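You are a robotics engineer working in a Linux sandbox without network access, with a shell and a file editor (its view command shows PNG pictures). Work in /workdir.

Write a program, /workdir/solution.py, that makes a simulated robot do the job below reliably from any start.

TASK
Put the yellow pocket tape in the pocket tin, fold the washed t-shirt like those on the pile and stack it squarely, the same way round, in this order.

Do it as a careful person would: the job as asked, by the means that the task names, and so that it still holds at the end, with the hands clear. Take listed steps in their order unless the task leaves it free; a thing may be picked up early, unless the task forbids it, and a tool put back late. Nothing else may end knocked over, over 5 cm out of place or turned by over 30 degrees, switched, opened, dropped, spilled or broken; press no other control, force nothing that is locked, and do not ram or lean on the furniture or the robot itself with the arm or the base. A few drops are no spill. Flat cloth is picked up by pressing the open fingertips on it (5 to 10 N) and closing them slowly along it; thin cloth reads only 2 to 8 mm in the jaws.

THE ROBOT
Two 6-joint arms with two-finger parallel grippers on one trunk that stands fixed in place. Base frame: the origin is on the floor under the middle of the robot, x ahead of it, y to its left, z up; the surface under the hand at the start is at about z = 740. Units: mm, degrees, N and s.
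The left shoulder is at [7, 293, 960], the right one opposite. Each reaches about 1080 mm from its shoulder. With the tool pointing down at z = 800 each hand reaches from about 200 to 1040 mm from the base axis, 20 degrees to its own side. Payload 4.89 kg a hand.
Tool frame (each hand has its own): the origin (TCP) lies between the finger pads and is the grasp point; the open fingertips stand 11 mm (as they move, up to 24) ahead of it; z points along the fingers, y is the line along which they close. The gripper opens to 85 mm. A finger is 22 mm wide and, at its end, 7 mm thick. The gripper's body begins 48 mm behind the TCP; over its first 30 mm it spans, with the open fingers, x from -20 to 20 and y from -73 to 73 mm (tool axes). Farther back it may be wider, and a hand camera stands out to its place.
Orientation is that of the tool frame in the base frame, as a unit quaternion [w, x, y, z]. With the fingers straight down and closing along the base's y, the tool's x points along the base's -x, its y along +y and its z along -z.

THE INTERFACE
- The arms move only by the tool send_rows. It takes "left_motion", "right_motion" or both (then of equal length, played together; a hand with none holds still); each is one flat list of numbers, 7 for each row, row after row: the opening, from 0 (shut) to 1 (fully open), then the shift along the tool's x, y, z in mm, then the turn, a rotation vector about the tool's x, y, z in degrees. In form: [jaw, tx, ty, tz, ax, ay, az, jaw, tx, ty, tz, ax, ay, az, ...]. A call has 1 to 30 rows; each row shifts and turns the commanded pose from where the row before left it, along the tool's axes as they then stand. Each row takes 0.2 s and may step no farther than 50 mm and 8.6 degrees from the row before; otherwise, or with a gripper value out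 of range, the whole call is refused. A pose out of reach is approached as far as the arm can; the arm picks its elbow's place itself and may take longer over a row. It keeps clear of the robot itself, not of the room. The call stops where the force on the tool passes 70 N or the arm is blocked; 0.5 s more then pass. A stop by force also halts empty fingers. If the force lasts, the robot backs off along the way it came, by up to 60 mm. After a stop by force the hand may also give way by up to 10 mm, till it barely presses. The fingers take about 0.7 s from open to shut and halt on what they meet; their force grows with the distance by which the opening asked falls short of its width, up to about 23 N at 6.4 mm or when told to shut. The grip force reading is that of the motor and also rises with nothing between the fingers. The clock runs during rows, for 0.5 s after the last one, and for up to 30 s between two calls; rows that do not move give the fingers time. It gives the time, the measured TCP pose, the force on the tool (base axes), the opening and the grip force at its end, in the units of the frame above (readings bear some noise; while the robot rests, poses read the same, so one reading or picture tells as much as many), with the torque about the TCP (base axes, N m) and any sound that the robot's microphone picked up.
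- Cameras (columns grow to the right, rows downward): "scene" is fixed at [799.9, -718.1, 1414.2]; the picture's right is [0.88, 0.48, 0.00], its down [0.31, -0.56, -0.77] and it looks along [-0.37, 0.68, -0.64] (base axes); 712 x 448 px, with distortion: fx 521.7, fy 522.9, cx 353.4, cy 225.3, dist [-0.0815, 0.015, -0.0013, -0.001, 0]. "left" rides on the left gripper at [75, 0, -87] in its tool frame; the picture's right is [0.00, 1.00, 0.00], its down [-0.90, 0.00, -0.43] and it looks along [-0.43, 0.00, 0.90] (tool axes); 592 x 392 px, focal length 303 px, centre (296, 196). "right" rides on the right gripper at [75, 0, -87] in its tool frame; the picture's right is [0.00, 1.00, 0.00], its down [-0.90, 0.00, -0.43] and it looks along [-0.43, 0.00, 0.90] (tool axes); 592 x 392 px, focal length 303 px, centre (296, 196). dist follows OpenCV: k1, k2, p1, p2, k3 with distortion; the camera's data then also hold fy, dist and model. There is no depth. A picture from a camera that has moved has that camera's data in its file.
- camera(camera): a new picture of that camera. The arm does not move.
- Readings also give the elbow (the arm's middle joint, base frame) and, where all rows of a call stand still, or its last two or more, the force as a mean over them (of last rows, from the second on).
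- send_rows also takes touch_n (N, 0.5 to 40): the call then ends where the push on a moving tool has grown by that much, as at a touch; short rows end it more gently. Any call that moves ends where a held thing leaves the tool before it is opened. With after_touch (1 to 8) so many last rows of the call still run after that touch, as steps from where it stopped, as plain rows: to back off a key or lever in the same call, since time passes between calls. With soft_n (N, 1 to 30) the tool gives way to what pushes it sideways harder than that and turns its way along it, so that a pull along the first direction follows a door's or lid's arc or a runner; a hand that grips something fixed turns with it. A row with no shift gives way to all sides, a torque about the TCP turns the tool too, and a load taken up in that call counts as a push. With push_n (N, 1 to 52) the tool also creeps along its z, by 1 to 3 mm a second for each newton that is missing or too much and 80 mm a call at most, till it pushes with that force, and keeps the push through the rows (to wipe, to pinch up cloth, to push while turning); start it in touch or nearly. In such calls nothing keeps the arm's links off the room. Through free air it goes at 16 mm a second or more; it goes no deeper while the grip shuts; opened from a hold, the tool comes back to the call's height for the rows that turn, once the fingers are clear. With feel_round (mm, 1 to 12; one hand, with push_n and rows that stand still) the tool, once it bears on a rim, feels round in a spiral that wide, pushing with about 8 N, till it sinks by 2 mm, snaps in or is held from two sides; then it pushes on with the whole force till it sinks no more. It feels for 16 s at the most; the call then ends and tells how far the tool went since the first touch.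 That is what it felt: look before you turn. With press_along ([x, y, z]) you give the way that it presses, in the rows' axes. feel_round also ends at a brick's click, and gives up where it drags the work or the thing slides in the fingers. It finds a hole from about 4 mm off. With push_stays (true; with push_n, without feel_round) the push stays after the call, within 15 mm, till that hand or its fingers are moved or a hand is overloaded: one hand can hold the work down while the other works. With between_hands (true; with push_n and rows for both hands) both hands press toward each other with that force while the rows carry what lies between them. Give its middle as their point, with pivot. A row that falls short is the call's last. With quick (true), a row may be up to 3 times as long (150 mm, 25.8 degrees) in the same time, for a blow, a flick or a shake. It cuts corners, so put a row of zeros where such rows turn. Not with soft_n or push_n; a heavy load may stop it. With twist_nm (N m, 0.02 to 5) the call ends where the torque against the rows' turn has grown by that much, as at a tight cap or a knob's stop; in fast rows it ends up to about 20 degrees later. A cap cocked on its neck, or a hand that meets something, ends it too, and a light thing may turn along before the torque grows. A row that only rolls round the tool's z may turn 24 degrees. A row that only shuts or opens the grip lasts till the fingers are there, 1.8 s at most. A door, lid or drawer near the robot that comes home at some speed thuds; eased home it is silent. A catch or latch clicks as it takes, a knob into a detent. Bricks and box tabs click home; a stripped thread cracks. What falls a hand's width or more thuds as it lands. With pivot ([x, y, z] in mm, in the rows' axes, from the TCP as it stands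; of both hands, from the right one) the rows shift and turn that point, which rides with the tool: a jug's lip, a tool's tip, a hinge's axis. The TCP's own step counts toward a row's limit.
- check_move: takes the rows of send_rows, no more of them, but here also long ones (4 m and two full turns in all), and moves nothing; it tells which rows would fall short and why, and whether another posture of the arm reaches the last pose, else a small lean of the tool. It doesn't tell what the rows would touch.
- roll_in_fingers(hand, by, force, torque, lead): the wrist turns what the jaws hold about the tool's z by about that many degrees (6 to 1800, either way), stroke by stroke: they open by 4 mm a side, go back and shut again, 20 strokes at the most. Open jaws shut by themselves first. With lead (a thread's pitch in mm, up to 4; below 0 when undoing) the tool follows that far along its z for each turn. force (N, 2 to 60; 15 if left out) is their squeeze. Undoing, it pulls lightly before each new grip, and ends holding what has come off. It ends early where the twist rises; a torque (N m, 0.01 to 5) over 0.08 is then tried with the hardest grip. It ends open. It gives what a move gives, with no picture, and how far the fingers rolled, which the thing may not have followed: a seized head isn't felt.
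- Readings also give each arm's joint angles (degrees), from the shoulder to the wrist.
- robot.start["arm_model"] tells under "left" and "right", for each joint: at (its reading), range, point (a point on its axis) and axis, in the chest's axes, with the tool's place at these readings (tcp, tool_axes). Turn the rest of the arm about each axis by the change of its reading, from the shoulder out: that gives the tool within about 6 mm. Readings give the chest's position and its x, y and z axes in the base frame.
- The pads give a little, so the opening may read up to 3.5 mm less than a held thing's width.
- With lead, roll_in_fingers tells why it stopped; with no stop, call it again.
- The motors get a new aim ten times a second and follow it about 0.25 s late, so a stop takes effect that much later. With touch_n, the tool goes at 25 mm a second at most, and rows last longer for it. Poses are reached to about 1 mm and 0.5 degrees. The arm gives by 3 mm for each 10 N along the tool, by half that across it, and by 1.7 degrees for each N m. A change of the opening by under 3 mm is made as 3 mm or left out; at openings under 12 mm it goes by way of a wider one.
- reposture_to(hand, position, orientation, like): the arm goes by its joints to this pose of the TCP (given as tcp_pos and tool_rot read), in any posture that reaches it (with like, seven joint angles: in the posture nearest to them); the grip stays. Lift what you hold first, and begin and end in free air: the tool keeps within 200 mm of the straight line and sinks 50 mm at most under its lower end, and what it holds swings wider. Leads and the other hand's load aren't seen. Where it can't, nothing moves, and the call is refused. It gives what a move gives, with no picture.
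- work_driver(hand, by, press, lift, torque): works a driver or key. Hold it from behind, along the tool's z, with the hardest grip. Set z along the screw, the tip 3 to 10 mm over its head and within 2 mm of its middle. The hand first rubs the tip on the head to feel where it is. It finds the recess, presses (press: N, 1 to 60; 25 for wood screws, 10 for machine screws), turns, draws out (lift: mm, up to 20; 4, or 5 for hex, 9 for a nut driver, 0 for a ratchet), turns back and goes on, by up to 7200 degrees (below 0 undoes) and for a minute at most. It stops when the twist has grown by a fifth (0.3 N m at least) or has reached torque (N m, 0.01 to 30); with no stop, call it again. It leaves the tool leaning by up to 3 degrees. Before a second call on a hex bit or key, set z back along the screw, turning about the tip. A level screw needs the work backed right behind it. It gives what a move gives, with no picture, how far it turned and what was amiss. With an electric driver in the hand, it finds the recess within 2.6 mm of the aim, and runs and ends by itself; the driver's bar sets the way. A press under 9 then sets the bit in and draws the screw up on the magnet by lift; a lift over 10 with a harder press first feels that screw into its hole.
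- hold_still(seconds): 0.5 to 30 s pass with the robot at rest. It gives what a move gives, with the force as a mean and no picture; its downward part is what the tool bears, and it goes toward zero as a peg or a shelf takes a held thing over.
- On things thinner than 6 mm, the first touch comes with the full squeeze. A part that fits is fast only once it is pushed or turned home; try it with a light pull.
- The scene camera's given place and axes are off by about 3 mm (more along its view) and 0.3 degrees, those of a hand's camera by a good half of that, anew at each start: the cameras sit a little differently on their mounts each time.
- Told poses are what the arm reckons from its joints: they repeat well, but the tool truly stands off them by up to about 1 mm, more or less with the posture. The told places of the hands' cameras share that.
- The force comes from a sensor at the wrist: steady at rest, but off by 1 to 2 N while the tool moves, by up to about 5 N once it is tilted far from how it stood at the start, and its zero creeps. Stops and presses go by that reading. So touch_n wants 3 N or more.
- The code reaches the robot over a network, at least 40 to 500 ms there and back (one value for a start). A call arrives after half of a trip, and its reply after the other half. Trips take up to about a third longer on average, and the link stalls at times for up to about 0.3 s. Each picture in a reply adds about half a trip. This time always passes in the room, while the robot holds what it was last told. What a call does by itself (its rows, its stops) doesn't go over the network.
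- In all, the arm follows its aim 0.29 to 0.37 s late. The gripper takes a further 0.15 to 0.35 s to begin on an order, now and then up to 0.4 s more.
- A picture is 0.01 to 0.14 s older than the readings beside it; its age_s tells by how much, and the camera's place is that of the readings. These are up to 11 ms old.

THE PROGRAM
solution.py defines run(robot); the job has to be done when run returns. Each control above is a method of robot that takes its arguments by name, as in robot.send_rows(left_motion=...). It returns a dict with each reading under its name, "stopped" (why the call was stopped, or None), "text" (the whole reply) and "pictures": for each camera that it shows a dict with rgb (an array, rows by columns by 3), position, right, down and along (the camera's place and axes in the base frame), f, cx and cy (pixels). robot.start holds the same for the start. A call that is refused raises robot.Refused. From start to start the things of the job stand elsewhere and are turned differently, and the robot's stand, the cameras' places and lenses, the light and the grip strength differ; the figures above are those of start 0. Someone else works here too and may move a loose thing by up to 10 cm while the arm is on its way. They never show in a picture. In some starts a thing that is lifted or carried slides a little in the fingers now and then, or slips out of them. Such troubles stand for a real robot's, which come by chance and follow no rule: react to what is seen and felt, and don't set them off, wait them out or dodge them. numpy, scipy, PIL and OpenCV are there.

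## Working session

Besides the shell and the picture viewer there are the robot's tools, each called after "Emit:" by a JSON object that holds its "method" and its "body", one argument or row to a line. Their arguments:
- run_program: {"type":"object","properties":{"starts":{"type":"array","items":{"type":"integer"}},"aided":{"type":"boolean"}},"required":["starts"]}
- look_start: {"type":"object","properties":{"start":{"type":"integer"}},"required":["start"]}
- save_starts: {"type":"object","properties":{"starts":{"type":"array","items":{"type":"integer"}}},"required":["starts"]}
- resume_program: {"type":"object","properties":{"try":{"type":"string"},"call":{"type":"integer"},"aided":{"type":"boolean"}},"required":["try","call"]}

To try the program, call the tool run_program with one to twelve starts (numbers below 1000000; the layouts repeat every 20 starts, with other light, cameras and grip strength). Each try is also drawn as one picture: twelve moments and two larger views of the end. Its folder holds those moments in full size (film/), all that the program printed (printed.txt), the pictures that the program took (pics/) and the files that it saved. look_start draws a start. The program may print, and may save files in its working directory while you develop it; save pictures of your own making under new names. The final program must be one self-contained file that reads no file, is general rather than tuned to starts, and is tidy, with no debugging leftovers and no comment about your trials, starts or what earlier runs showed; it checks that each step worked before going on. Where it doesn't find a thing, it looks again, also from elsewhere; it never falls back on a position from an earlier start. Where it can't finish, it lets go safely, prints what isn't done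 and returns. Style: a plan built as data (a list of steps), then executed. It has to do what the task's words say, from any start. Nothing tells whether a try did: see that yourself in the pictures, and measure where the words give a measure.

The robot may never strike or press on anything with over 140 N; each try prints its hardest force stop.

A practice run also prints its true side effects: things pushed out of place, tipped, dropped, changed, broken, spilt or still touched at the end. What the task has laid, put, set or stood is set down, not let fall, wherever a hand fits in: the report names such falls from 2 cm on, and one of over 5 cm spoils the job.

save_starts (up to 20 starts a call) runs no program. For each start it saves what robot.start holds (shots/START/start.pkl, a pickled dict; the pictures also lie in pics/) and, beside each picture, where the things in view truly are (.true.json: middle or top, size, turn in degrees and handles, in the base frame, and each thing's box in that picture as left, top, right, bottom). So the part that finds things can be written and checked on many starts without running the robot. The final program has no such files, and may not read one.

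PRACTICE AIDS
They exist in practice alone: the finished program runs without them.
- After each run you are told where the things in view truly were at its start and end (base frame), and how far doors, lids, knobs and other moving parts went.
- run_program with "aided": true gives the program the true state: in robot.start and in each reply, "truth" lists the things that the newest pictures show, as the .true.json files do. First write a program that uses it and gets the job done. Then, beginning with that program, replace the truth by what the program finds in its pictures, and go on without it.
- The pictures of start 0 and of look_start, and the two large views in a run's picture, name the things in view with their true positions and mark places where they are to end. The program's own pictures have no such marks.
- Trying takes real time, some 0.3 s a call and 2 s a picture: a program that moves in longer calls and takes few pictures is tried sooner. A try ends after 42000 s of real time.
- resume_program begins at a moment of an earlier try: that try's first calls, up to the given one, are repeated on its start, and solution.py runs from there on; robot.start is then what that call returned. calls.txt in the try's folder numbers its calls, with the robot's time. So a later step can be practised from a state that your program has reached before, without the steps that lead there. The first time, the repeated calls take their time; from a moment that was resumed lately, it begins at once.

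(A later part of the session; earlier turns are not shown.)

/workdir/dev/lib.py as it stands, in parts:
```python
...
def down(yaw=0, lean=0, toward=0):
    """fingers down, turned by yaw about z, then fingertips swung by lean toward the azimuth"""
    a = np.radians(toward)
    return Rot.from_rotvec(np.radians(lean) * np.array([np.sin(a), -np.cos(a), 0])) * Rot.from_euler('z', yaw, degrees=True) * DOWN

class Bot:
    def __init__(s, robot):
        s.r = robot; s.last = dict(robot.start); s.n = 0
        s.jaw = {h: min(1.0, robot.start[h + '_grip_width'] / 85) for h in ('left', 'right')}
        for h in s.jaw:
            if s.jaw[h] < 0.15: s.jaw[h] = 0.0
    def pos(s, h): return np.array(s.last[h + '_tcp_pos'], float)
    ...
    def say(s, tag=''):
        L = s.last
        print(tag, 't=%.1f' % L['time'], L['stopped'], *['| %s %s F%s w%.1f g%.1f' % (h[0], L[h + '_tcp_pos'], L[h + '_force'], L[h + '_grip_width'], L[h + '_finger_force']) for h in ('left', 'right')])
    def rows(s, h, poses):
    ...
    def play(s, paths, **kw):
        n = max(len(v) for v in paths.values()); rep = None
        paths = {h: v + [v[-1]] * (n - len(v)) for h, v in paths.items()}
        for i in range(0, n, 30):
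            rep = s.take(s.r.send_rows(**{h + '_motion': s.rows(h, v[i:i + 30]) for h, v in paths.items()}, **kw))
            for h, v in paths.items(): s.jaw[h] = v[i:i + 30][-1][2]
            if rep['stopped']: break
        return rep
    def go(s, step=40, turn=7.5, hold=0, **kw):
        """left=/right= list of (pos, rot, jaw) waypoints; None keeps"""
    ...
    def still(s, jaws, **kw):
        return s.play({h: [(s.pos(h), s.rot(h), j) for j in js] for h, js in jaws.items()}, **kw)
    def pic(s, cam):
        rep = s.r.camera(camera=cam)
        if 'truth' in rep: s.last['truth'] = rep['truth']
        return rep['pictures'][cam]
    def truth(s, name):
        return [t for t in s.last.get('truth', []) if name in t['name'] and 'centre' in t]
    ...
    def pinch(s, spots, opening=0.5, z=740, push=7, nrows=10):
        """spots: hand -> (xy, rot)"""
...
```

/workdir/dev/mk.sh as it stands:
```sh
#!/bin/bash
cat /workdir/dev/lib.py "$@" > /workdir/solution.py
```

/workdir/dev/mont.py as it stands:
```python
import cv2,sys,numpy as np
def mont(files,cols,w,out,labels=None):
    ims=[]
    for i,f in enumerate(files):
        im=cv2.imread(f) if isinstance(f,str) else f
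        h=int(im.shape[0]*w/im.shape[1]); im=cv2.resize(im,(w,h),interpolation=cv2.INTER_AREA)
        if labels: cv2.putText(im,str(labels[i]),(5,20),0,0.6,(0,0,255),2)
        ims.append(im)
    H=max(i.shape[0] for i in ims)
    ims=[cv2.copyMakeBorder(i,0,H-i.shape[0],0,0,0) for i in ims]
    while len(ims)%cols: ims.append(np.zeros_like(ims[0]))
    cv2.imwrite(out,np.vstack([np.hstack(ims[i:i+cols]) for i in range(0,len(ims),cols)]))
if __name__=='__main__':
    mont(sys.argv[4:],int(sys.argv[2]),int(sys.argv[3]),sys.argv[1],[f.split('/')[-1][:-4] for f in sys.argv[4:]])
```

Emit:
{"method": "run_program", "body": {
  "starts": [4]
}}

```text
start 4: the program ran to its end; ended at 10 s after 11 calls; force stops 0; side effects: none; picture: runs/004_start4/film.png
truly, at the start (base frame, mm): yellow pocket tape middle [400.0, 119.0, 753.0], turned 66.0 degrees; pocket tin top [659.0, 160.0, 743.0], turned -73.0 degrees; washed orange crew t-shirt middle [705.0, -290.0, 742.0], its own corners (two of the hem, then the upper outer ends) [[338.0, -41.0, 742.0], [338.0, -539.0, 742.0], [888.0, -652.0, 741.0], [887.0, 72.0, 741.0]], the middle of its top edge [1019.0, -290.0, 742.0], 100% lying open; pocket tin middle [659.0, 160.0, 754.0], turned 17.0 degrees
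truly, at the end (base frame, mm): yellow pocket tape middle [400.0, 119.0, 753.0], turned 66.0 degrees; pocket tin top [659.0, 160.0, 743.0], turned -73.0 degrees; washed orange crew t-shirt middle [705.0, -290.0, 742.0], its own corners (two of the hem, then the upper outer ends) [[338.0, -41.0, 742.0], [338.0, -539.0, 742.0], [888.0, -652.0, 741.0], [887.0, 72.0, 741.0]], the middle of its top edge [1019.0, -290.0, 742.0], 100% lying open; folded orange crew t-shirt middle [541.0, -856.0, 789.0], turned -89.0 degrees; folded orange crew t-shirt middle [550.0, -858.0, 769.0], turned -88.0 degrees; folded orange crew t-shirt middle [557.0, -855.0, 749.0], turned -91.0 degrees
3, 32.0, 0.0, 84.0, 115.9, 90.0, 57.4]
left_elbow: [176.1, 226.9, 1321.0]
left hand out of reach, approached as far as the arm can: row 4 (row 4: the arm would meet the other arm; short by 21.0 mm and 0.0 degrees)
right_tcp_pos: [927.6, -383.7, 851.1]
right_tool_rot: [0.0, -0.001, 1.0, -0.002]
right_force: [0.2, 0.1, -0.5]
right_torque: [0.0, 0.02, 0.01]
right_grip_width: 42.5
right_finger_force: 0.0
right_joint angles: [-6.4, 61.2, 0.0, 39.3, 100.6, 90.3, -6.5]
right_elbow: [431.0, -454.9, 1165.0]
left joints allow a turn about the tool's z of: [60.0, -10.0]
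chest position: [-0.2, 0.1, 960.1]
chest axes: [[1.0, 0.0, 0.0], [0.0, 1.0, 0.0], [0.0, 0.0, 1.0]]
c every row is in reach ['every row is in reach']
time: 9.6
left_tcp_pos: [313.6, -221.6, 906.7]
left_tool_rot: [-0.001, -0.002, 1.0, 0.001]
left_force: [0.2, -0.5, 0.1]
left_torque: [0.06, 0.04, 0.01]
left_grip_width: 42.5
left_finger_force: 0.0
left_joint angles: [57.2, 31.9, 0.0, 84.1, 115.9, 90.0, 57.4]
left_elbow: [176.1, 226.9, 1321.0]
right_tcp_pos: [598.5, -798.4, 947.8]
right_tool_rot: [0.0, 0.003, 1.0, 0.001]
right_force: [-0.1, 1.0, -0.1]
right_torque: [-0.12, 0.01, 0.0]
right_grip_width: 42.5
right_finger_force: 0.0
right_joint angles: [-46.9, 25.6, 0.0, 87.4, 112.9, 89.9, -46.5]
right_elbow: [190.9, -549.0, 1343.0]
right joints allow a turn about the tool's z of: [220.0, -120.0]
chest position: [-0.2, 0.1, 960.1]
chest axes: [[1.0, 0.0, 0.0], [0.0, 1.0, 0.0], [0.0, 0.0, 1.0]]
d left hand would fall short: row 1 (row 1: the arm would meet the other arm; short by 140.0 mm and 0.0 degrees; no clear posture reaches the last pose from here; it does with the tool turned by [-21.0, 21.0, 0.0] degrees about the base axes) ['left hand would fall short']
e left hand would fall short: row 1 (row 1: the arm would meet the other arm; short by 188.0 mm and 0.0 degrees; no clear posture reaches the last pose from here; it does with the tool turned by [0.0, 30.0, 0.0] degrees about the base axes) ['left hand would fall short']
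f left hand would fall short: row 1 (row 1: the arm would meet the other arm; short by 267.0 mm and 23.0 degrees; no clear posture reaches the last pose from here; it does with the tool turned by [-21.0, 19.0, -9.0] degrees about the base axes) ['left hand would fall short']
g left hand would fall short: row 1 (row 1: the arm would meet the other arm; short by 239.0 mm and 20.0 degrees; another posture of the arm reaches the last pose) ['left hand would fall short']
35.21536350250244
```

```bash
cd /workdir; python3 - <<'E'
s=open('dev/lib.py').read()
s=s.replace("""            if rep['stopped']: break""","""            for line in rep['text'].split('\\n'):
                if 'reach' in line or 'short' in line or ':' not in line: print('   !!', line)
            if rep['stopped']: break""")
s=s.replace("s.last = dict(robot.start); s.n = 0","s.last = dict(robot.start); s.n = 0; s.t0 = time.time()")
s=s.replace("print(tag, 't=%.1f' % L['time'],","print(tag, 't=%.1f (%d)' % (L['time'], time.time() - s.t0),")
s+='''    def cloth(s):
        t = s.truth('washed')
        if t: print('   cloth', {k: v for k, v in t[0].items() if k not in ('name', 'corners', 'box')})
'''
open('dev/lib.py','w').write(s)
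E
cat > dev/e4.py <<'E'

def run(robot):
    b = Bot(robot)
    sh = b.truth('washed')[0]; cx, cy = sh['centre'][:2]
    hem = cx - 367; x = hem + 335
    L, R = [x, cy + 215], [x, cy - 215]
    b.go(right=(R + [850], down(-90), .5), left=(L + [850], down(90), .5)); b.say()
    b.pinch({'right': (R, down(-90)), 'left': (L, down(90))})
    b.pic('right'); b.pic('left')
    def both(d, **k):
        b.go(right=(b.pos('right') + d,), left=(b.pos('left') + d,), **k); b.say(); b.pic('scene'); b.cloth()
    both([0, 0, 60], step=20)
    b.pic('right'); b.pic('left')
    both([80, 0, 160], step=30)
    both([80, 0, 160], step=30)
    both([-100, 0, -140], step=30)
    both([-120, 0, -120], step=30)
    both([-130, 0, -105], step=30)
    b.pic('right'); b.pic('left')
    b.still({'left': [.5] * 4, 'right': [.5] * 4}); b.say()
    both([0, 0, 100])
    b.go(right=([cx - 60, cy, 1200], down(0, 25.5, 180), 1), left=([400, 300, 1000],)); b.say()
    b.pic('right'); b.pic('scene'); b.cloth()
E
dev/mk.sh dev/e4.py
```

```text
(no output)
```

Emit:
{"method": "run_program", "body": {
  "starts": [10,9],
  "aided": true
}}

```text
start 10: the program ran to its end; ended at 57 s after 30 calls; force stops 0; side effects: none; picture: runs/005_start10/film.png
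truly, at the start (base frame, mm): yellow pocket tape middle [383.0, 127.0, 753.0], turned -125.0 degrees; pocket tin top [539.0, 259.0, 743.0], turned -118.0 degrees; washed orange crew t-shirt middle [655.0, -240.0, 742.0], its own corners (two of the hem, then the upper outer ends) [[288.0, 9.0, 742.0], [288.0, -489.0, 742.0], [837.0, -602.0, 741.0], [837.0, 122.0, 741.0]], the middle of its top edge [968.0, -240.0, 742.0], 100% lying open; pocket tin middle [539.0, 259.0, 754.0], turned -28.0 degrees
truly, at the end (base frame, mm): yellow pocket tape middle [383.0, 127.0, 753.0], turned -125.0 degrees; pocket tin top [539.0, 259.0, 743.0], turned -118.0 degrees; washed orange crew t-shirt middle [571.0, -241.0, 746.0], its own corners (two of the hem, then the upper outer ends) [[722.0, 4.0, 742.0], [699.0, -477.0, 742.0], [621.0, -513.0, 741.0], [625.0, 20.0, 741.0]], the middle of its top edge [752.0, -243.0, 742.0], 53% lying open; pocket tin middle [539.0, 259.0, 754.0], turned -28.0 degrees
.0, 742.0], [709.0, -544.0, 741.0], [714.0, 69.0, 741.0]], 'lies_open': 0.51, 'neck': [888.0, -242.0, 742.0]}
   !! left hand out of reach, approached as far as the arm can: row 5 (row 5: joint 3 at its end (1 is at the shoulder); short by 11.0 mm and 0.0 degrees)
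 t=35.1 (792) None | l [764.6, -22.9, 1105.6] F[-0.1, 0.0, -1.0] w4.8 g6.5 | r [769.3, -454.5, 1116.6] F[0.2, 0.2, -1.0] w4.5 g25.8
   cloth {'centre': [765.0, -242.0, 930.0], 'top_z': 1107.0, 'own_corners': [[723.0, -4.0, 764.0], [706.0, -471.0, 779.0], [753.0, -503.0, 858.0], [751.0, 20.0, 838.0]], 'lies_open': 0.1, 'neck': [775.0, -249.0, 751.0]}
 t=38.0 (876) None | l [663.0, -22.9, 966.1] F[0.5, -0.2, 0.1] w4.8 g6.7 | r [669.7, -454.2, 976.8] F[0.7, 0.2, 0.0] w4.5 g25.7
   cloth {'centre': [675.0, -241.0, 811.0], 'top_z': 966.0, 'own_corners': [[746.0, -8.0, 743.0], [702.0, -472.0, 742.0], [682.0, -511.0, 741.0], [677.0, 10.0, 741.0]], 'lies_open': 0.23, 'neck': [775.0, -249.0, 742.0]}
 t=40.8 (953) None | l [542.9, -24.4, 846.0] F[-0.4, -0.1, 0.7] w4.8 g6.2 | r [549.7, -454.9, 856.8] F[0.3, 0.2, 0.3] w4.5 g25.9
   cloth {'centre': [622.0, -240.0, 759.0], 'top_z': 846.0, 'own_corners': [[743.0, -5.0, 746.0], [701.0, -472.0, 742.0], [681.0, -513.0, 741.0], [668.0, 9.0, 741.0]], 'lies_open': 0.39, 'neck': [776.0, -250.0, 742.0]}
 t=44.1 (1056) None | l [421.6, -27.7, 765.9] F[13.3, 0.3, 53.9] w4.5 g26.0 | r [424.7, -456.1, 766.5] F[8.8, 2.9, 41.9] w4.8 g26.0
   cloth {'centre': [575.0, -242.0, 746.0], 'top_z': 763.0, 'own_corners': [[727.0, 4.0, 742.0], [702.0, -476.0, 742.0], [627.0, -514.0, 741.0], [629.0, 20.0, 741.0]], 'lies_open': 0.53, 'neck': [757.0, -243.0, 742.0]}
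 t=49.6 (1227) None | l [419.1, -27.9, 768.0] F[-0.3, -0.1, 0.1] w42.9 g0.1 | r [421.1, -456.5, 768.1] F[-0.6, 0.1, 0.9] w42.2 g0.1
 t=51.2 (1259) None | l [421.2, -27.4, 865.7] F[0.0, 0.3, -0.5] w42.9 g0.1 | r [422.6, -456.0, 865.5] F[0.3, -0.1, -0.6] w42.2 g0.0
   cloth {'centre': [571.0, -241.0, 746.0], 'top_z': 763.0, 'own_corners': [[722.0, 4.0, 742.0], [699.0, -477.0, 742.0], [621.0, -513.0, 741.0], [625.0, 20.0, 741.0]], 'lies_open': 0.53, 'neck': [752.0, -243.0, 742.0]}
 t=55.5 (1270) None | l [400.8, 299.7, 1000.6] F[-0.4, -0.1, 0.0] w42.9 g0.0 | r [594.9, -239.4, 1200.0] F[-1.1, 1.2, 0.4] w85.1 g0.0
   cloth {'centre': [571.0, -241.0, 746.0], 'top_z': 763.0, 'own_corners': [[722.0, 4.0, 742.0], [699.0, -477.0, 742.0], [621.0, -513.0, 741.0], [625.0, 20.0, 741.0]], 'lies_open': 0.53, 'neck': [752.0, -243.0, 742.0]}

start 9: the program ran to its end; ended at 52 s after 30 calls; force stops 0; side effects: none; picture: runs/005_start9/film.png
truly, at the start (base frame, mm): yellow pocket tape middle [428.0, 325.0, 753.0], turned -164.0 degrees; pocket tin top [513.0, 187.0, 743.0], turned -107.0 degrees; washed orange crew t-shirt middle [705.0, -140.0, 742.0], its own corners (two of the hem, then the upper outer ends) [[338.0, 109.0, 742.0], [338.0, -389.0, 742.0], [888.0, -502.0, 741.0], [887.0, 222.0, 741.0]], the middle of its top edge [1019.0, -140.0, 742.0], 100% lying open; pocket tin middle [513.0, 187.0, 754.0], turned -17.0 degrees
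truly, at the end (base frame, mm): yellow pocket tape middle [428.0, 325.0, 753.0], turned -164.0 degrees; pocket tin top [512.0, 187.0, 743.0], turned -107.0 degrees; washed orange crew t-shirt middle [621.0, -138.0, 746.0], its own corners (two of the hem, then the upper outer ends) [[761.0, 113.0, 742.0], [748.0, -372.0, 742.0], [676.0, -411.0, 741.0], [666.0, 124.0, 741.0]], the middle of its top edge [802.0, -134.0, 742.0], 52% lying open; pocket tin middle [512.0, 187.0, 754.0], turned -17.0 degrees
42.0]}
   !! left hand out of reach, approached as far as the arm can: row 5 (row 5: joint 3 at its end (1 is at the shoulder); short by 8.0 mm and 0.0 degrees)
 t=31.2 (713) None | l [814.9, 75.4, 1109.6] F[0.6, -0.4, -1.3] w4.8 g9.5 | r [821.0, -354.9, 1115.8] F[0.1, 0.9, -0.9] w4.1 g37.9
   cloth {'centre': [817.0, -142.0, 931.0], 'top_z': 1105.0, 'own_corners': [[781.0, 97.0, 769.0], [762.0, -372.0, 777.0], [812.0, -389.0, 854.0], [777.0, 96.0, 844.0]], 'lies_open': 0.1, 'neck': [834.0, -146.0, 752.0]}
 t=33.5 (782) None | l [714.0, 75.6, 970.4] F[0.2, 0.0, -0.2] w4.8 g9.7 | r [721.6, -355.3, 976.5] F[0.4, 0.7, -0.2] w4.1 g37.4
   cloth {'centre': [726.0, -140.0, 811.0], 'top_z': 966.0, 'own_corners': [[792.0, 96.0, 743.0], [759.0, -376.0, 742.0], [735.0, -408.0, 741.0], [719.0, 115.0, 741.0]], 'lies_open': 0.22, 'neck': [828.0, -146.0, 742.0]}
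 t=35.7 (852) None | l [594.3, 75.2, 850.2] F[0.3, -0.3, 0.2] w4.8 g9.0 | r [601.7, -355.4, 856.7] F[0.5, 0.3, 0.1] w4.1 g37.9
   cloth {'centre': [673.0, -139.0, 759.0], 'top_z': 846.0, 'own_corners': [[789.0, 100.0, 745.0], [758.0, -375.0, 741.0], [730.0, -410.0, 741.0], [715.0, 114.0, 741.0]], 'lies_open': 0.4, 'neck': [828.0, -146.0, 742.0]}
 t=38.6 (951) None | l [474.0, 73.0, 766.9] F[13.3, 1.3, 50.3] w4.1 g37.6 | r [478.2, -355.7, 766.9] F[10.2, 0.2, 38.1] w4.4 g37.6
   cloth {'centre': [627.0, -141.0, 746.0], 'top_z': 766.0, 'own_corners': [[774.0, 106.0, 742.0], [748.0, -379.0, 742.0], [677.0, -413.0, 741.0], [681.0, 120.0, 741.0]], 'lies_open': 0.52, 'neck': [809.0, -143.0, 742.0]}
 t=47.0 (1247) None | l [463.2, 73.4, 752.6] F[-6.9, -2.3, 22.2] w52.2 g14.2 | r [477.6, -356.5, 768.9] F[-0.3, 0.0, 0.2] w43.3 g0.0
 t=48.3 (1278) stopped in row 3 (left hand): the held thing left the tool; the commanded pose is now the measured one | l [464.0, 75.0, 837.1] F[0.2, 0.2, -1.0] w43.3 g0.0 | r [475.2, -355.6, 844.2] F[0.2, 0.3, -0.4] w43.3 g0.1
   cloth {'centre': [621.0, -138.0, 746.0], 'top_z': 768.0, 'own_corners': [[761.0, 113.0, 742.0], [748.0, -372.0, 742.0], [676.0, -411.0, 741.0], [666.0, 124.0, 741.0]], 'lies_open': 0.52, 'neck': [802.0, -134.0, 742.0]}
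 t=52.1 (1289) None | l [399.0, 300.8, 999.8] F[0.1, -0.2, -0.4] w43.3 g0.1 | r [645.7, -139.4, 1200.6] F[-1.1, 0.2, 0.2] w85.1 g0.2
   cloth {'centre': [621.0, -138.0, 746.0], 'top_z': 768.0, 'own_corners': [[761.0, 113.0, 742.0], [748.0, -372.0, 742.0], [676.0, -411.0, 741.0], [666.0, 124.0, 741.0]], 'lies_open': 0.52, 'neck': [802.0, -134.0, 742.0]}
```

```bash
cd /workdir; cut -c1-260 runs/005_start10/printed.txt | head -20; cut -c1-260 runs/005_start9/printed.txt | head -12; python3 dev/mont.py dev/a.png 4 480 $(ls runs/005_start10/pics/*.png | tail -n +4)
```

```text
 t=3.5 (8) None | l [622.8, -25.6, 850.2] F[0.3, 0.2, 0.1] w42.9 g0.1 | r [623.4, -455.1, 850.0] F[-0.1, 0.1, 0.4] w42.9 g0.1
above t=5.1 (13) None | l [623.0, -25.3, 772.3] F[-0.1, 0.2, -0.1] w42.9 g0.1 | r [623.3, -454.9, 772.8] F[-0.3, -0.1, 0.5] w42.9 g0.0
touch t=7.1 (45) stopped in row 6 (right hand): the force on the tool changed by as much as was asked; the commanded pose now lies on the row's line, as far along as the tool got | l [622.9, -25.3, 772.8] F[0.0, 0.0, 0.4] w42.9 g0.0 | r [623.3, -454.9, 764.7] 
touch t=9.1 (84) stopped in row 6 (left hand): the force on the tool changed by as much as was asked; the commanded pose now lies on the row's line, as far along as the tool got | l [622.8, -25.5, 764.3] F[-0.1, 0.1, 1.9] w43.2 g0.2 | r [623.2, -454.9, 765.0] 
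shut t=15.3 (251) None | l [622.7, -25.4, 764.4] F[0.7, 0.1, 1.8] w43.2 g0.0 | r [623.6, -454.7, 766.2] F[-1.1, 0.9, 7.5] w4.5 g25.7
shut t=26.1 (558) None | l [623.1, -25.9, 765.9] F[-0.9, 0.6, 6.9] w4.8 g7.1 | r [623.5, -454.7, 766.2] F[-1.0, 0.9, 7.2] w4.5 g26.1
 t=28.7 (633) None | l [622.7, -25.5, 822.4] F[-0.4, -0.4, -0.8] w4.8 g6.3 | r [622.8, -455.1, 823.6] F[0.2, 0.6, -0.5] w4.5 g26.2
   cloth {'centre': [651.0, -241.0, 750.0], 'top_z': 813.0, 'own_corners': [[317.0, 8.0, 742.0], [318.0, -489.0, 742.0], [808.0, -603.0, 741.0], [813.0, 119.0, 741.0]], 'lies_open': 0.96, 'neck': [942.0, -243.0, 742.0]}
 t=32.6 (725) None | l [703.1, -24.3, 981.6] F[-0.1, 0.2, -0.9] w4.8 g6.1 | r [702.9, -455.1, 983.9] F[0.0, 0.4, -0.4] w4.5 g25.9
   cloth {'centre': [710.0, -241.0, 819.0], 'top_z': 973.0, 'own_corners': [[540.0, 6.0, 742.0], [542.0, -488.0, 742.0], [709.0, -544.0, 741.0], [714.0, 69.0, 741.0]], 'lies_open': 0.51, 'neck': [888.0, -242.0, 742.0]}
   !! left hand out of reach, approached as far as the arm can: row 5 (row 5: joint 3 at its end (1 is at the shoulder); short by 11.0 mm and 0.0 degrees)
 t=35.1 (792) None | l [764.6, -22.9, 1105.6] F[-0.1, 0.0, -1.0] w4.8 g6.5 | r [769.3, -454.5, 1116.6] F[0.2, 0.2, -1.0] w4.5 g25.8
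   cloth {'centre': [765.0, -242.0, 930.0], 'top_z': 1107.0, 'own_corners': [[723.0, -4.0, 764.0], [706.0, -471.0, 779.0], [753.0, -503.0, 858.0], [751.0, 20.0, 838.0]], 'lies_open': 0.1, 'neck': [775.0, -249.0, 751.0]}
 t=38.0 (876) None | l [663.0, -22.9, 966.1] F[0.5, -0.2, 0.1] w4.8 g6.7 | r [669.7, -454.2, 976.8] F[0.7, 0.2, 0.0] w4.5 g25.7
   cloth {'centre': [675.0, -241.0, 811.0], 'top_z': 966.0, 'own_corners': [[746.0, -8.0, 743.0], [702.0, -472.0, 742.0], [682.0, -511.0, 741.0], [677.0, 10.0, 741.0]], 'lies_open': 0.23, 'neck': [775.0, -249.0, 742.0]}
 t=40.8 (953) None | l [542.9, -24.4, 846.0] F[-0.4, -0.1, 0.7] w4.8 g6.2 | r [549.7, -454.9, 856.8] F[0.3, 0.2, 0.3] w4.5 g25.9
   cloth {'centre': [622.0, -240.0, 759.0], 'top_z': 846.0, 'own_corners': [[743.0, -5.0, 746.0], [701.0, -472.0, 742.0], [681.0, -513.0, 741.0], [668.0, 9.0, 741.0]], 'lies_open': 0.39, 'neck': [776.0, -250.0, 742.0]}
 t=44.1 (1056) None | l [421.6, -27.7, 765.9] F[13.3, 0.3, 53.9] w4.5 g26.0 | r [424.7, -456.1, 766.5] F[8.8, 2.9, 41.9] w4.8 g26.0
   cloth {'centre': [575.0, -242.0, 746.0], 'top_z': 763.0, 'own_corners': [[727.0, 4.0, 742.0], [702.0, -476.0, 742.0], [627.0, -514.0, 741.0], [629.0, 20.0, 741.0]], 'lies_open': 0.53, 'neck': [757.0, -243.0, 742.0]}
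 t=49.6 (1227) None | l [419.1, -27.9, 768.0] F[-0.3, -0.1, 0.1] w42.9 g0.1 | r [421.1, -456.5, 768.1] F[-0.6, 0.1, 0.9] w42.2 g0.1
 t=3.5 (9) None | l [672.9, 74.4, 849.2] F[-0.6, 0.7, -0.1] w42.5 g0.0 | r [672.0, -355.2, 849.2] F[0.2, 0.0, 0.2] w42.5 g0.1
above t=4.9 (15) None | l [672.7, 75.3, 772.5] F[0.4, 0.2, 0.2] w42.5 g0.1 | r [673.4, -355.3, 773.0] F[-0.1, 0.1, 0.1] w42.5 g0.1
touch t=6.6 (45) stopped in row 5 (right hand): the force on the tool changed by as much as was asked; the commanded pose now lies on the row's line, as far along as the tool got | l [672.5, 75.4, 772.7] F[0.2, 0.2, 0.5] w42.5 g0.0 | r [673.2, -355.3, 765.2] F
touch t=8.3 (82) stopped in row 6 (left hand): the force on the tool changed by as much as was asked; the commanded pose now lies on the row's line, as far along as the tool got | l [672.3, 75.2, 765.1] F[-0.2, 0.6, 2.1] w42.5 g0.3 | r [673.1, -355.3, 765.6] F
shut t=14.3 (246) None | l [672.2, 75.2, 765.3] F[-0.2, 0.6, 1.5] w42.5 g0.1 | r [673.7, -355.4, 766.5] F[-1.4, -0.1, 7.0] w4.1 g37.7
shut t=24.9 (543) None | l [672.6, 74.7, 766.5] F[-0.8, 0.8, 6.5] w4.8 g9.5 | r [673.7, -355.4, 766.5] F[-1.4, 0.1, 7.0] w4.1 g38.0
 t=26.7 (597) None | l [672.0, 75.6, 823.4] F[0.6, -0.5, -1.0] w4.8 g9.6 | r [673.8, -355.2, 823.6] F[0.0, 0.6, -0.3] w4.1 g37.6
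   cloth {'centre': [701.0, -141.0, 750.0], 'top_z': 813.0, 'own_corners': [[366.0, 107.0, 742.0], [369.0, -389.0, 742.0], [858.0, -503.0, 741.0], [863.0, 220.0, 741.0]], 'lies_open': 0.97, 'neck': [992.0, -142.0, 742.0]}
 t=29.2 (668) None | l [752.3, 75.2, 983.0] F[-0.1, -0.1, -0.7] w4.8 g9.7 | r [754.3, -355.0, 983.1] F[-0.1, 0.2, -0.9] w4.1 g37.6
   cloth {'centre': [761.0, -140.0, 818.0], 'top_z': 972.0, 'own_corners': [[586.0, 106.0, 742.0], [591.0, -387.0, 742.0], [765.0, -447.0, 741.0], [764.0, 170.0, 741.0]], 'lies_open': 0.52, 'neck': [941.0, -140.0, 742.0]}
   !! left hand out of reach, approached as far as the arm can: row 5 (row 5: joint 3 at its end (1 is at the shoulder); short by 8.0 mm and 0.0 degrees)
 t=31.2 (713) None | l [814.9, 75.4, 1109.6] F[0.6, -0.4, -1.3] w4.8 g9.5 | r [821.0, -354.9, 1115.8] F[0.1, 0.9, -0.9] w4.1 g37.9
```

View /workdir/dev/a.png

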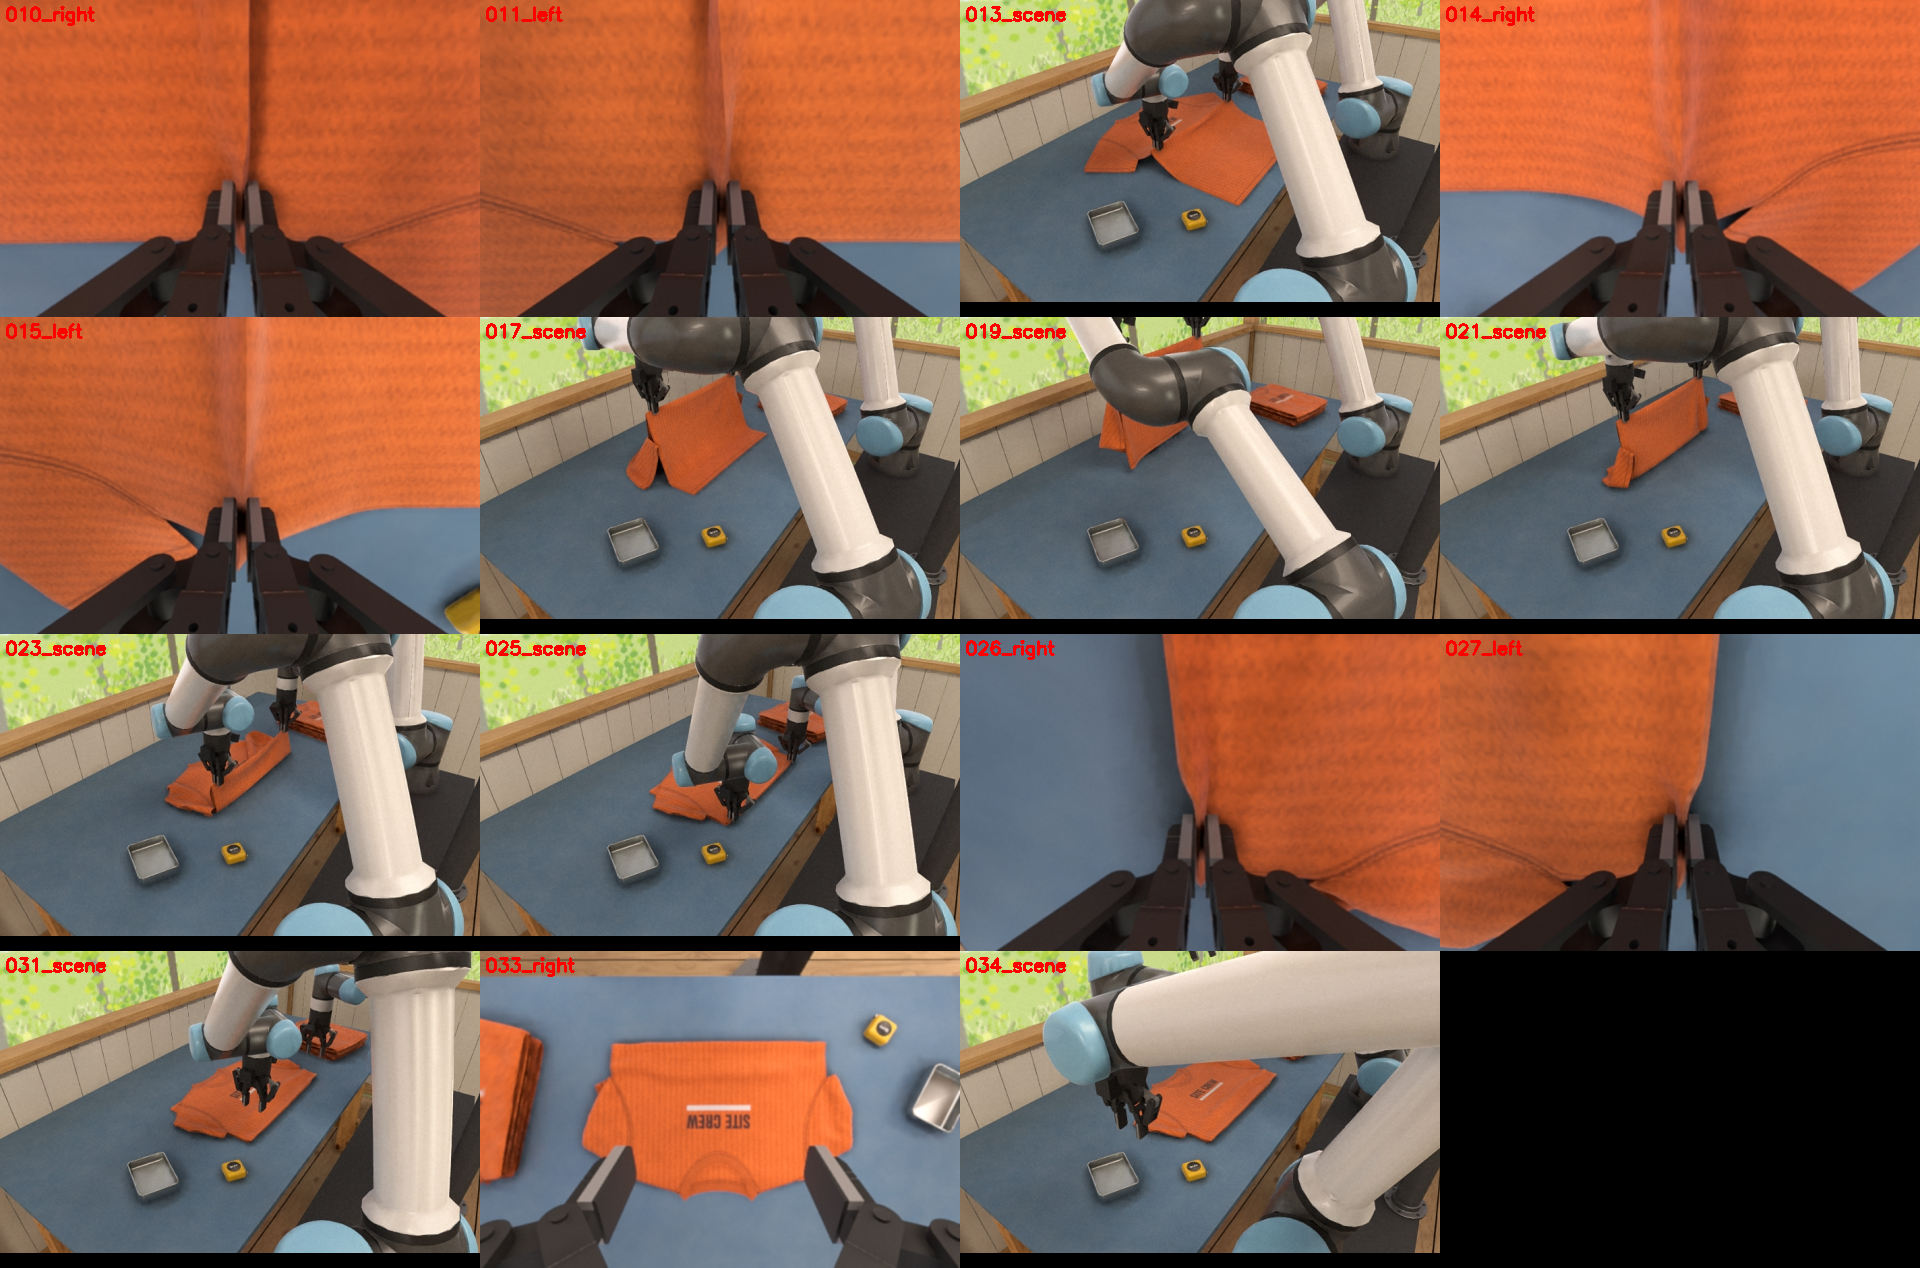

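```bash
cd /workdir; python3 - <<'E'
import cv2,numpy as np,sys
sys.path.insert(0,'dev')
from mont import mont
a=cv2.imread('runs/005_start10/pics/033_right.png')[60:330,90:500]
import glob
b=cv2.imread(sorted(glob.glob('runs/005_start9/pics/*right.png'))[-1])[60:330,90:500]
fs=sorted(glob.glob('runs/005_start9/pics/*scene.png'))
mont([a,b]+[fs[i] for i in (2,3,4,6)],2,800,'dev/a.png')
E
```

```text
(no output)
```

View /workdir/dev/a.png

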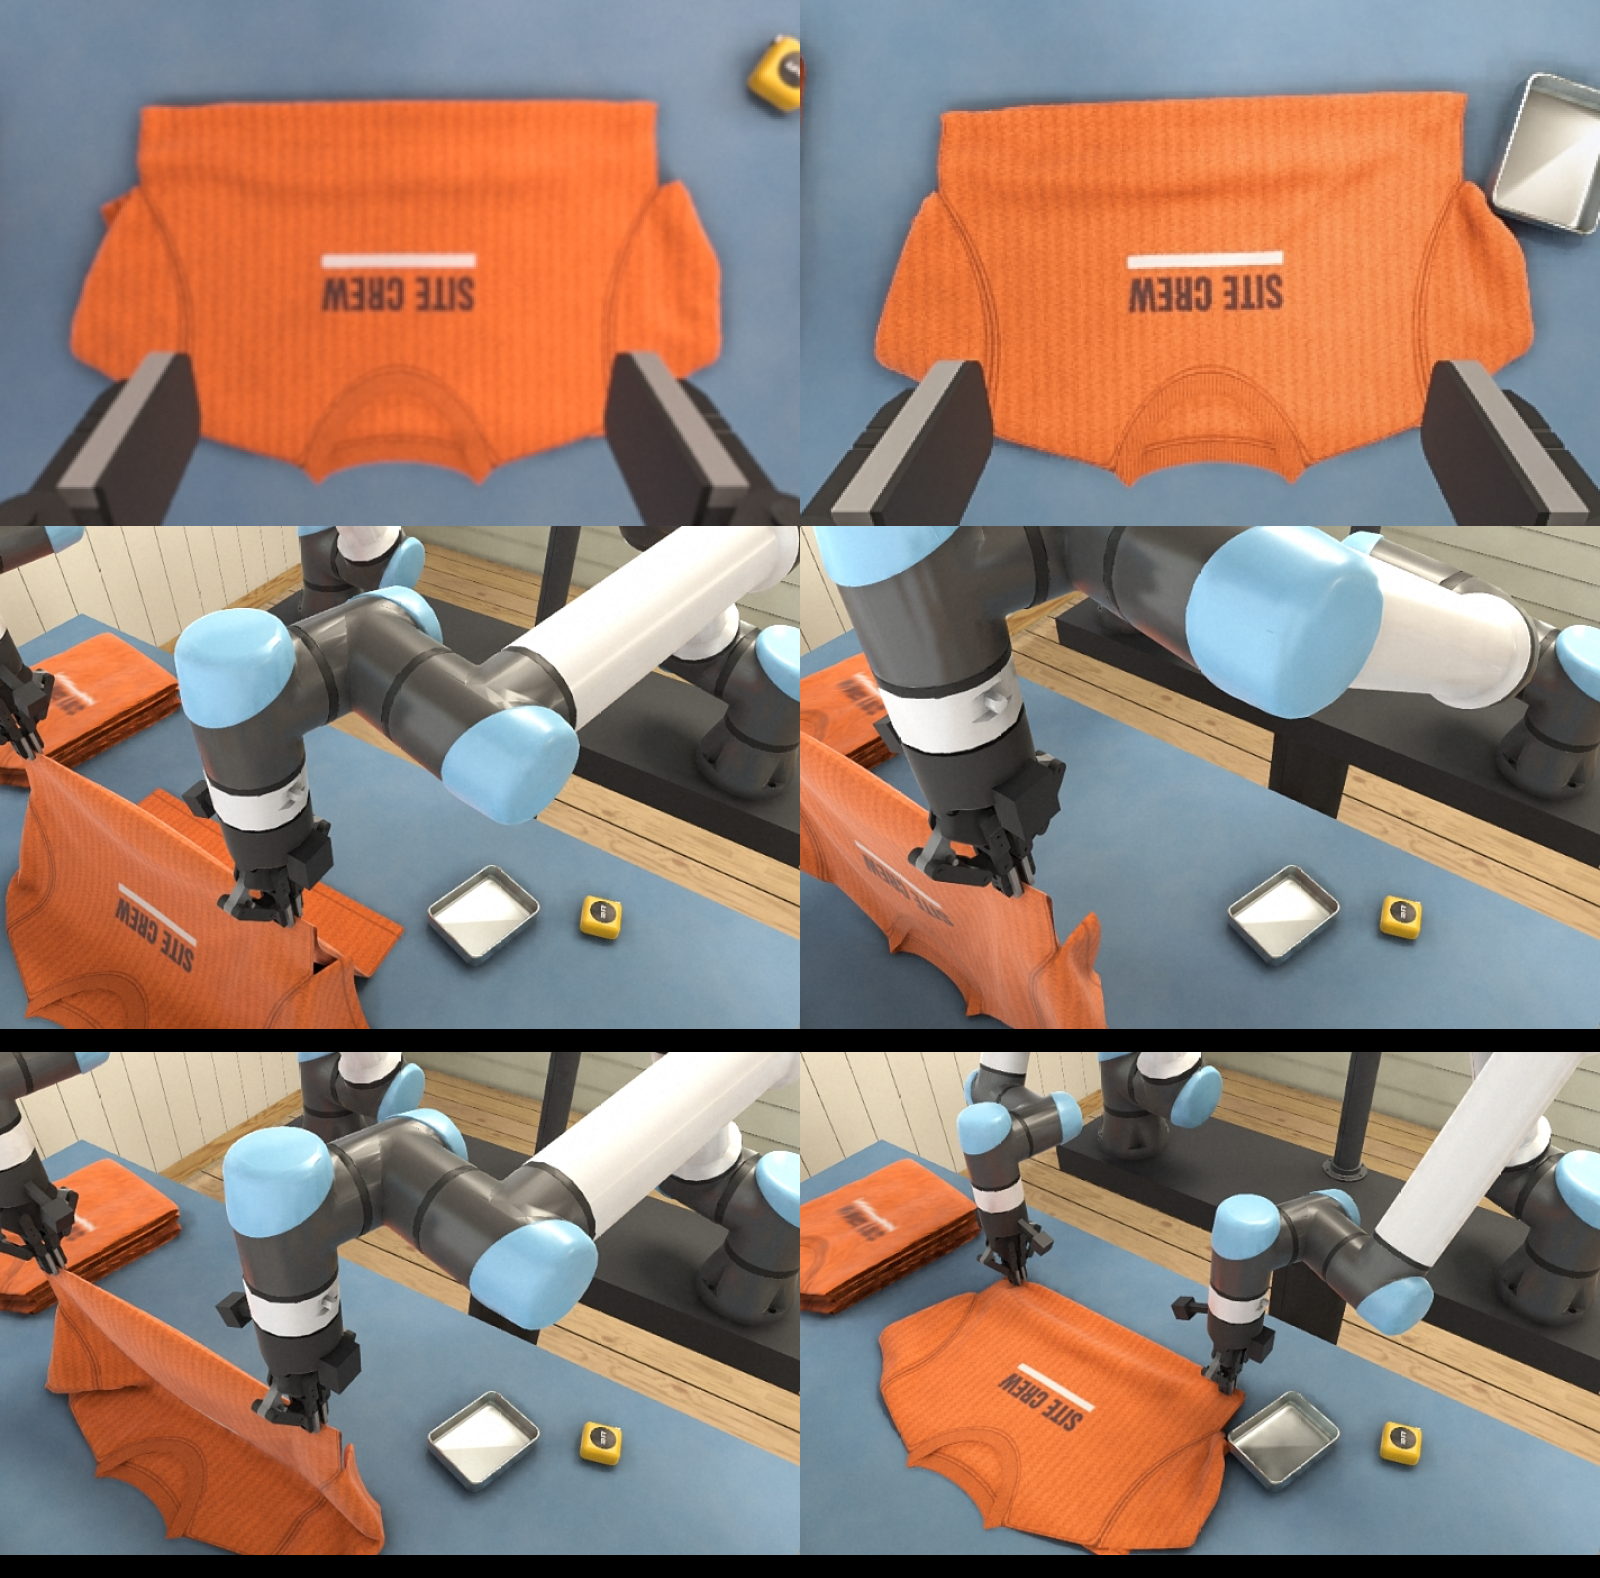

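```bash
cd /workdir; which gcc cc g++ clang; cat > dev/kin.py <<'E'

# ---- arm model
def skeleton(hand, p, R):
    """capsules (a, b, radius) of an arm with its TCP at p, and the reach to spare"""
    m = np.array([1, 1 if hand == 'right' else -1, 1.0]); Z = np.array([0, 0, 1.0])
    base = np.array([60, -420, 960.0]); p = np.array(p, float) * m
    x, y, z = (v * m for v in R.as_matrix().T)
    W = p - 242 * z - base
    q1 = np.arctan2(W[1], W[0]) - np.arcsin(min(1, 134 / np.hypot(*W[:2])))
    a, l = np.array([np.cos(q1), np.sin(q1), 0]), np.array([-np.sin(q1), np.cos(q1), 0])
    e = np.cross(z, l); sing = np.linalg.norm(e); e /= sing
    V = W - 100 * e; rho, h = V @ a, V[2]; D = np.hypot(rho, h)
    up = np.arctan2(h, rho) + np.arccos(np.clip((425 ** 2 + D ** 2 - 392 ** 2) / (2 * 425 * D), -1, 1))
    E = 425 * (np.cos(up) * a + np.sin(up) * Z); T = p - base
    caps = [(-100 * Z, 20 * Z, 60), (38 * l, 158 * l, 60), (138 * l, E + 138 * l, 50), (E + 27 * l, E + 147 * l, 55),
            (E + 7 * l, V - 127 * l, 38), (V - 147 * l, V - 7 * l, 40), (V - 10 * e, W + 10 * e, 40), (W - 20 * z, T - 90 * z, 42),
            (T - 60 * z - 45 * y, T - 60 * z + 45 * y, 22), (T - 60 * z, T + 10 * z, 18), (T - 100 * z - 50 * x, T - 95 * z + 78 * x, 24)]
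    A = np.array([(c[0] + base) * m for c in caps]); B = np.array([(c[1] + base) * m for c in caps])
    return A, B, np.array([c[2] for c in caps], float), 816.5 - D, sing

def gaps(s1, s2):
    t = np.linspace(0, 1, 15)[:, None, None]
    P = s1[0] + t * (s1[1] - s1[0])
    d = s2[1] - s2[0]
    v = P[:, :, None] - s2[0]
    u = np.clip((v * d).sum(-1) / (d * d).sum(-1), 0, 1)
    return np.linalg.norm(v - u[..., None] * d, axis=-1).min(0) - s1[2][:, None] - s2[2]

def margins(L, R):
    a, b = skeleton('left', *L[:2]), skeleton('right', *R[:2])
    return gaps(a, b).min(), a[3], b[3]
E
cat > dev/t.py <<'E'
exec(open('dev/lib.py').read()); exec(open('dev/kin.py').read())
def show(L,R):
    a,b=skeleton('left',*L),skeleton('right',*R); g=gaps(a,b); print(np.round(margins(L,R)),np.unravel_index(g.argmin(),g.shape))
show(([313,-221,907],down()),([928,-383,840],down()))
show(([313,-251,896],down()),([598,-798,948],down()))
show(([764.6,-22.9,1105.6],down(90)),([769,-454,1116],down(-90)))
show(([814.9,75.4,1109.6],down(90)),([769,-454,1116],down(-90)))
print(skeleton('left',[646,29.4,976],down())[0][4])
E
python3 dev/t.py
cat > dev/e5.py <<'E'

def run(robot):
    b = Bot(robot)
    sh = b.truth('washed')[0]; cx, cy = sh['centre'][:2]
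    b.go(right=([cx - 100, cy - 430, 1200], down(0, 25.5, 180)), left=([cx - 100, cy + 430, 1200], down(0, 25.5, 180)))
    L = b.pic('left'); R = b.pic('right')
    print('PILE', [(t['centre'][0] - cx + 367, t['centre'][1] - cy, t['centre'][2], t['yaw'], t['size']) for t in b.truth('folded')])
    pickle.dump({'left': L, 'right': R, 'truth': b.last['truth']}, open('views.pkl', 'wb'))
E
dev/mk.sh dev/kin.py dev/e5.py
```

```text
[ -4. 210.  48.] (np.int64(7), np.int64(2))
[  7. 186. 226.] (np.int64(10), np.int64(1))
[227.  -2.  99.] (np.int64(10), np.int64(10))
[328.  -2.  99.] (np.int64(10), np.int64(10))
[ 255.40262588  330.60538295 1326.7429839 ]
which: no gcc in (/usr/local/sbin:/usr/local/bin:/usr/sbin:/usr/bin:/sbin:/bin)
which: no cc in (/usr/local/sbin:/usr/local/bin:/usr/sbin:/usr/bin:/sbin:/bin)
which: no g++ in (/usr/local/sbin:/usr/local/bin:/usr/sbin:/usr/bin:/sbin:/bin)
which: no clang in (/usr/local/sbin:/usr/local/bin:/usr/sbin:/usr/bin:/sbin:/bin)
```

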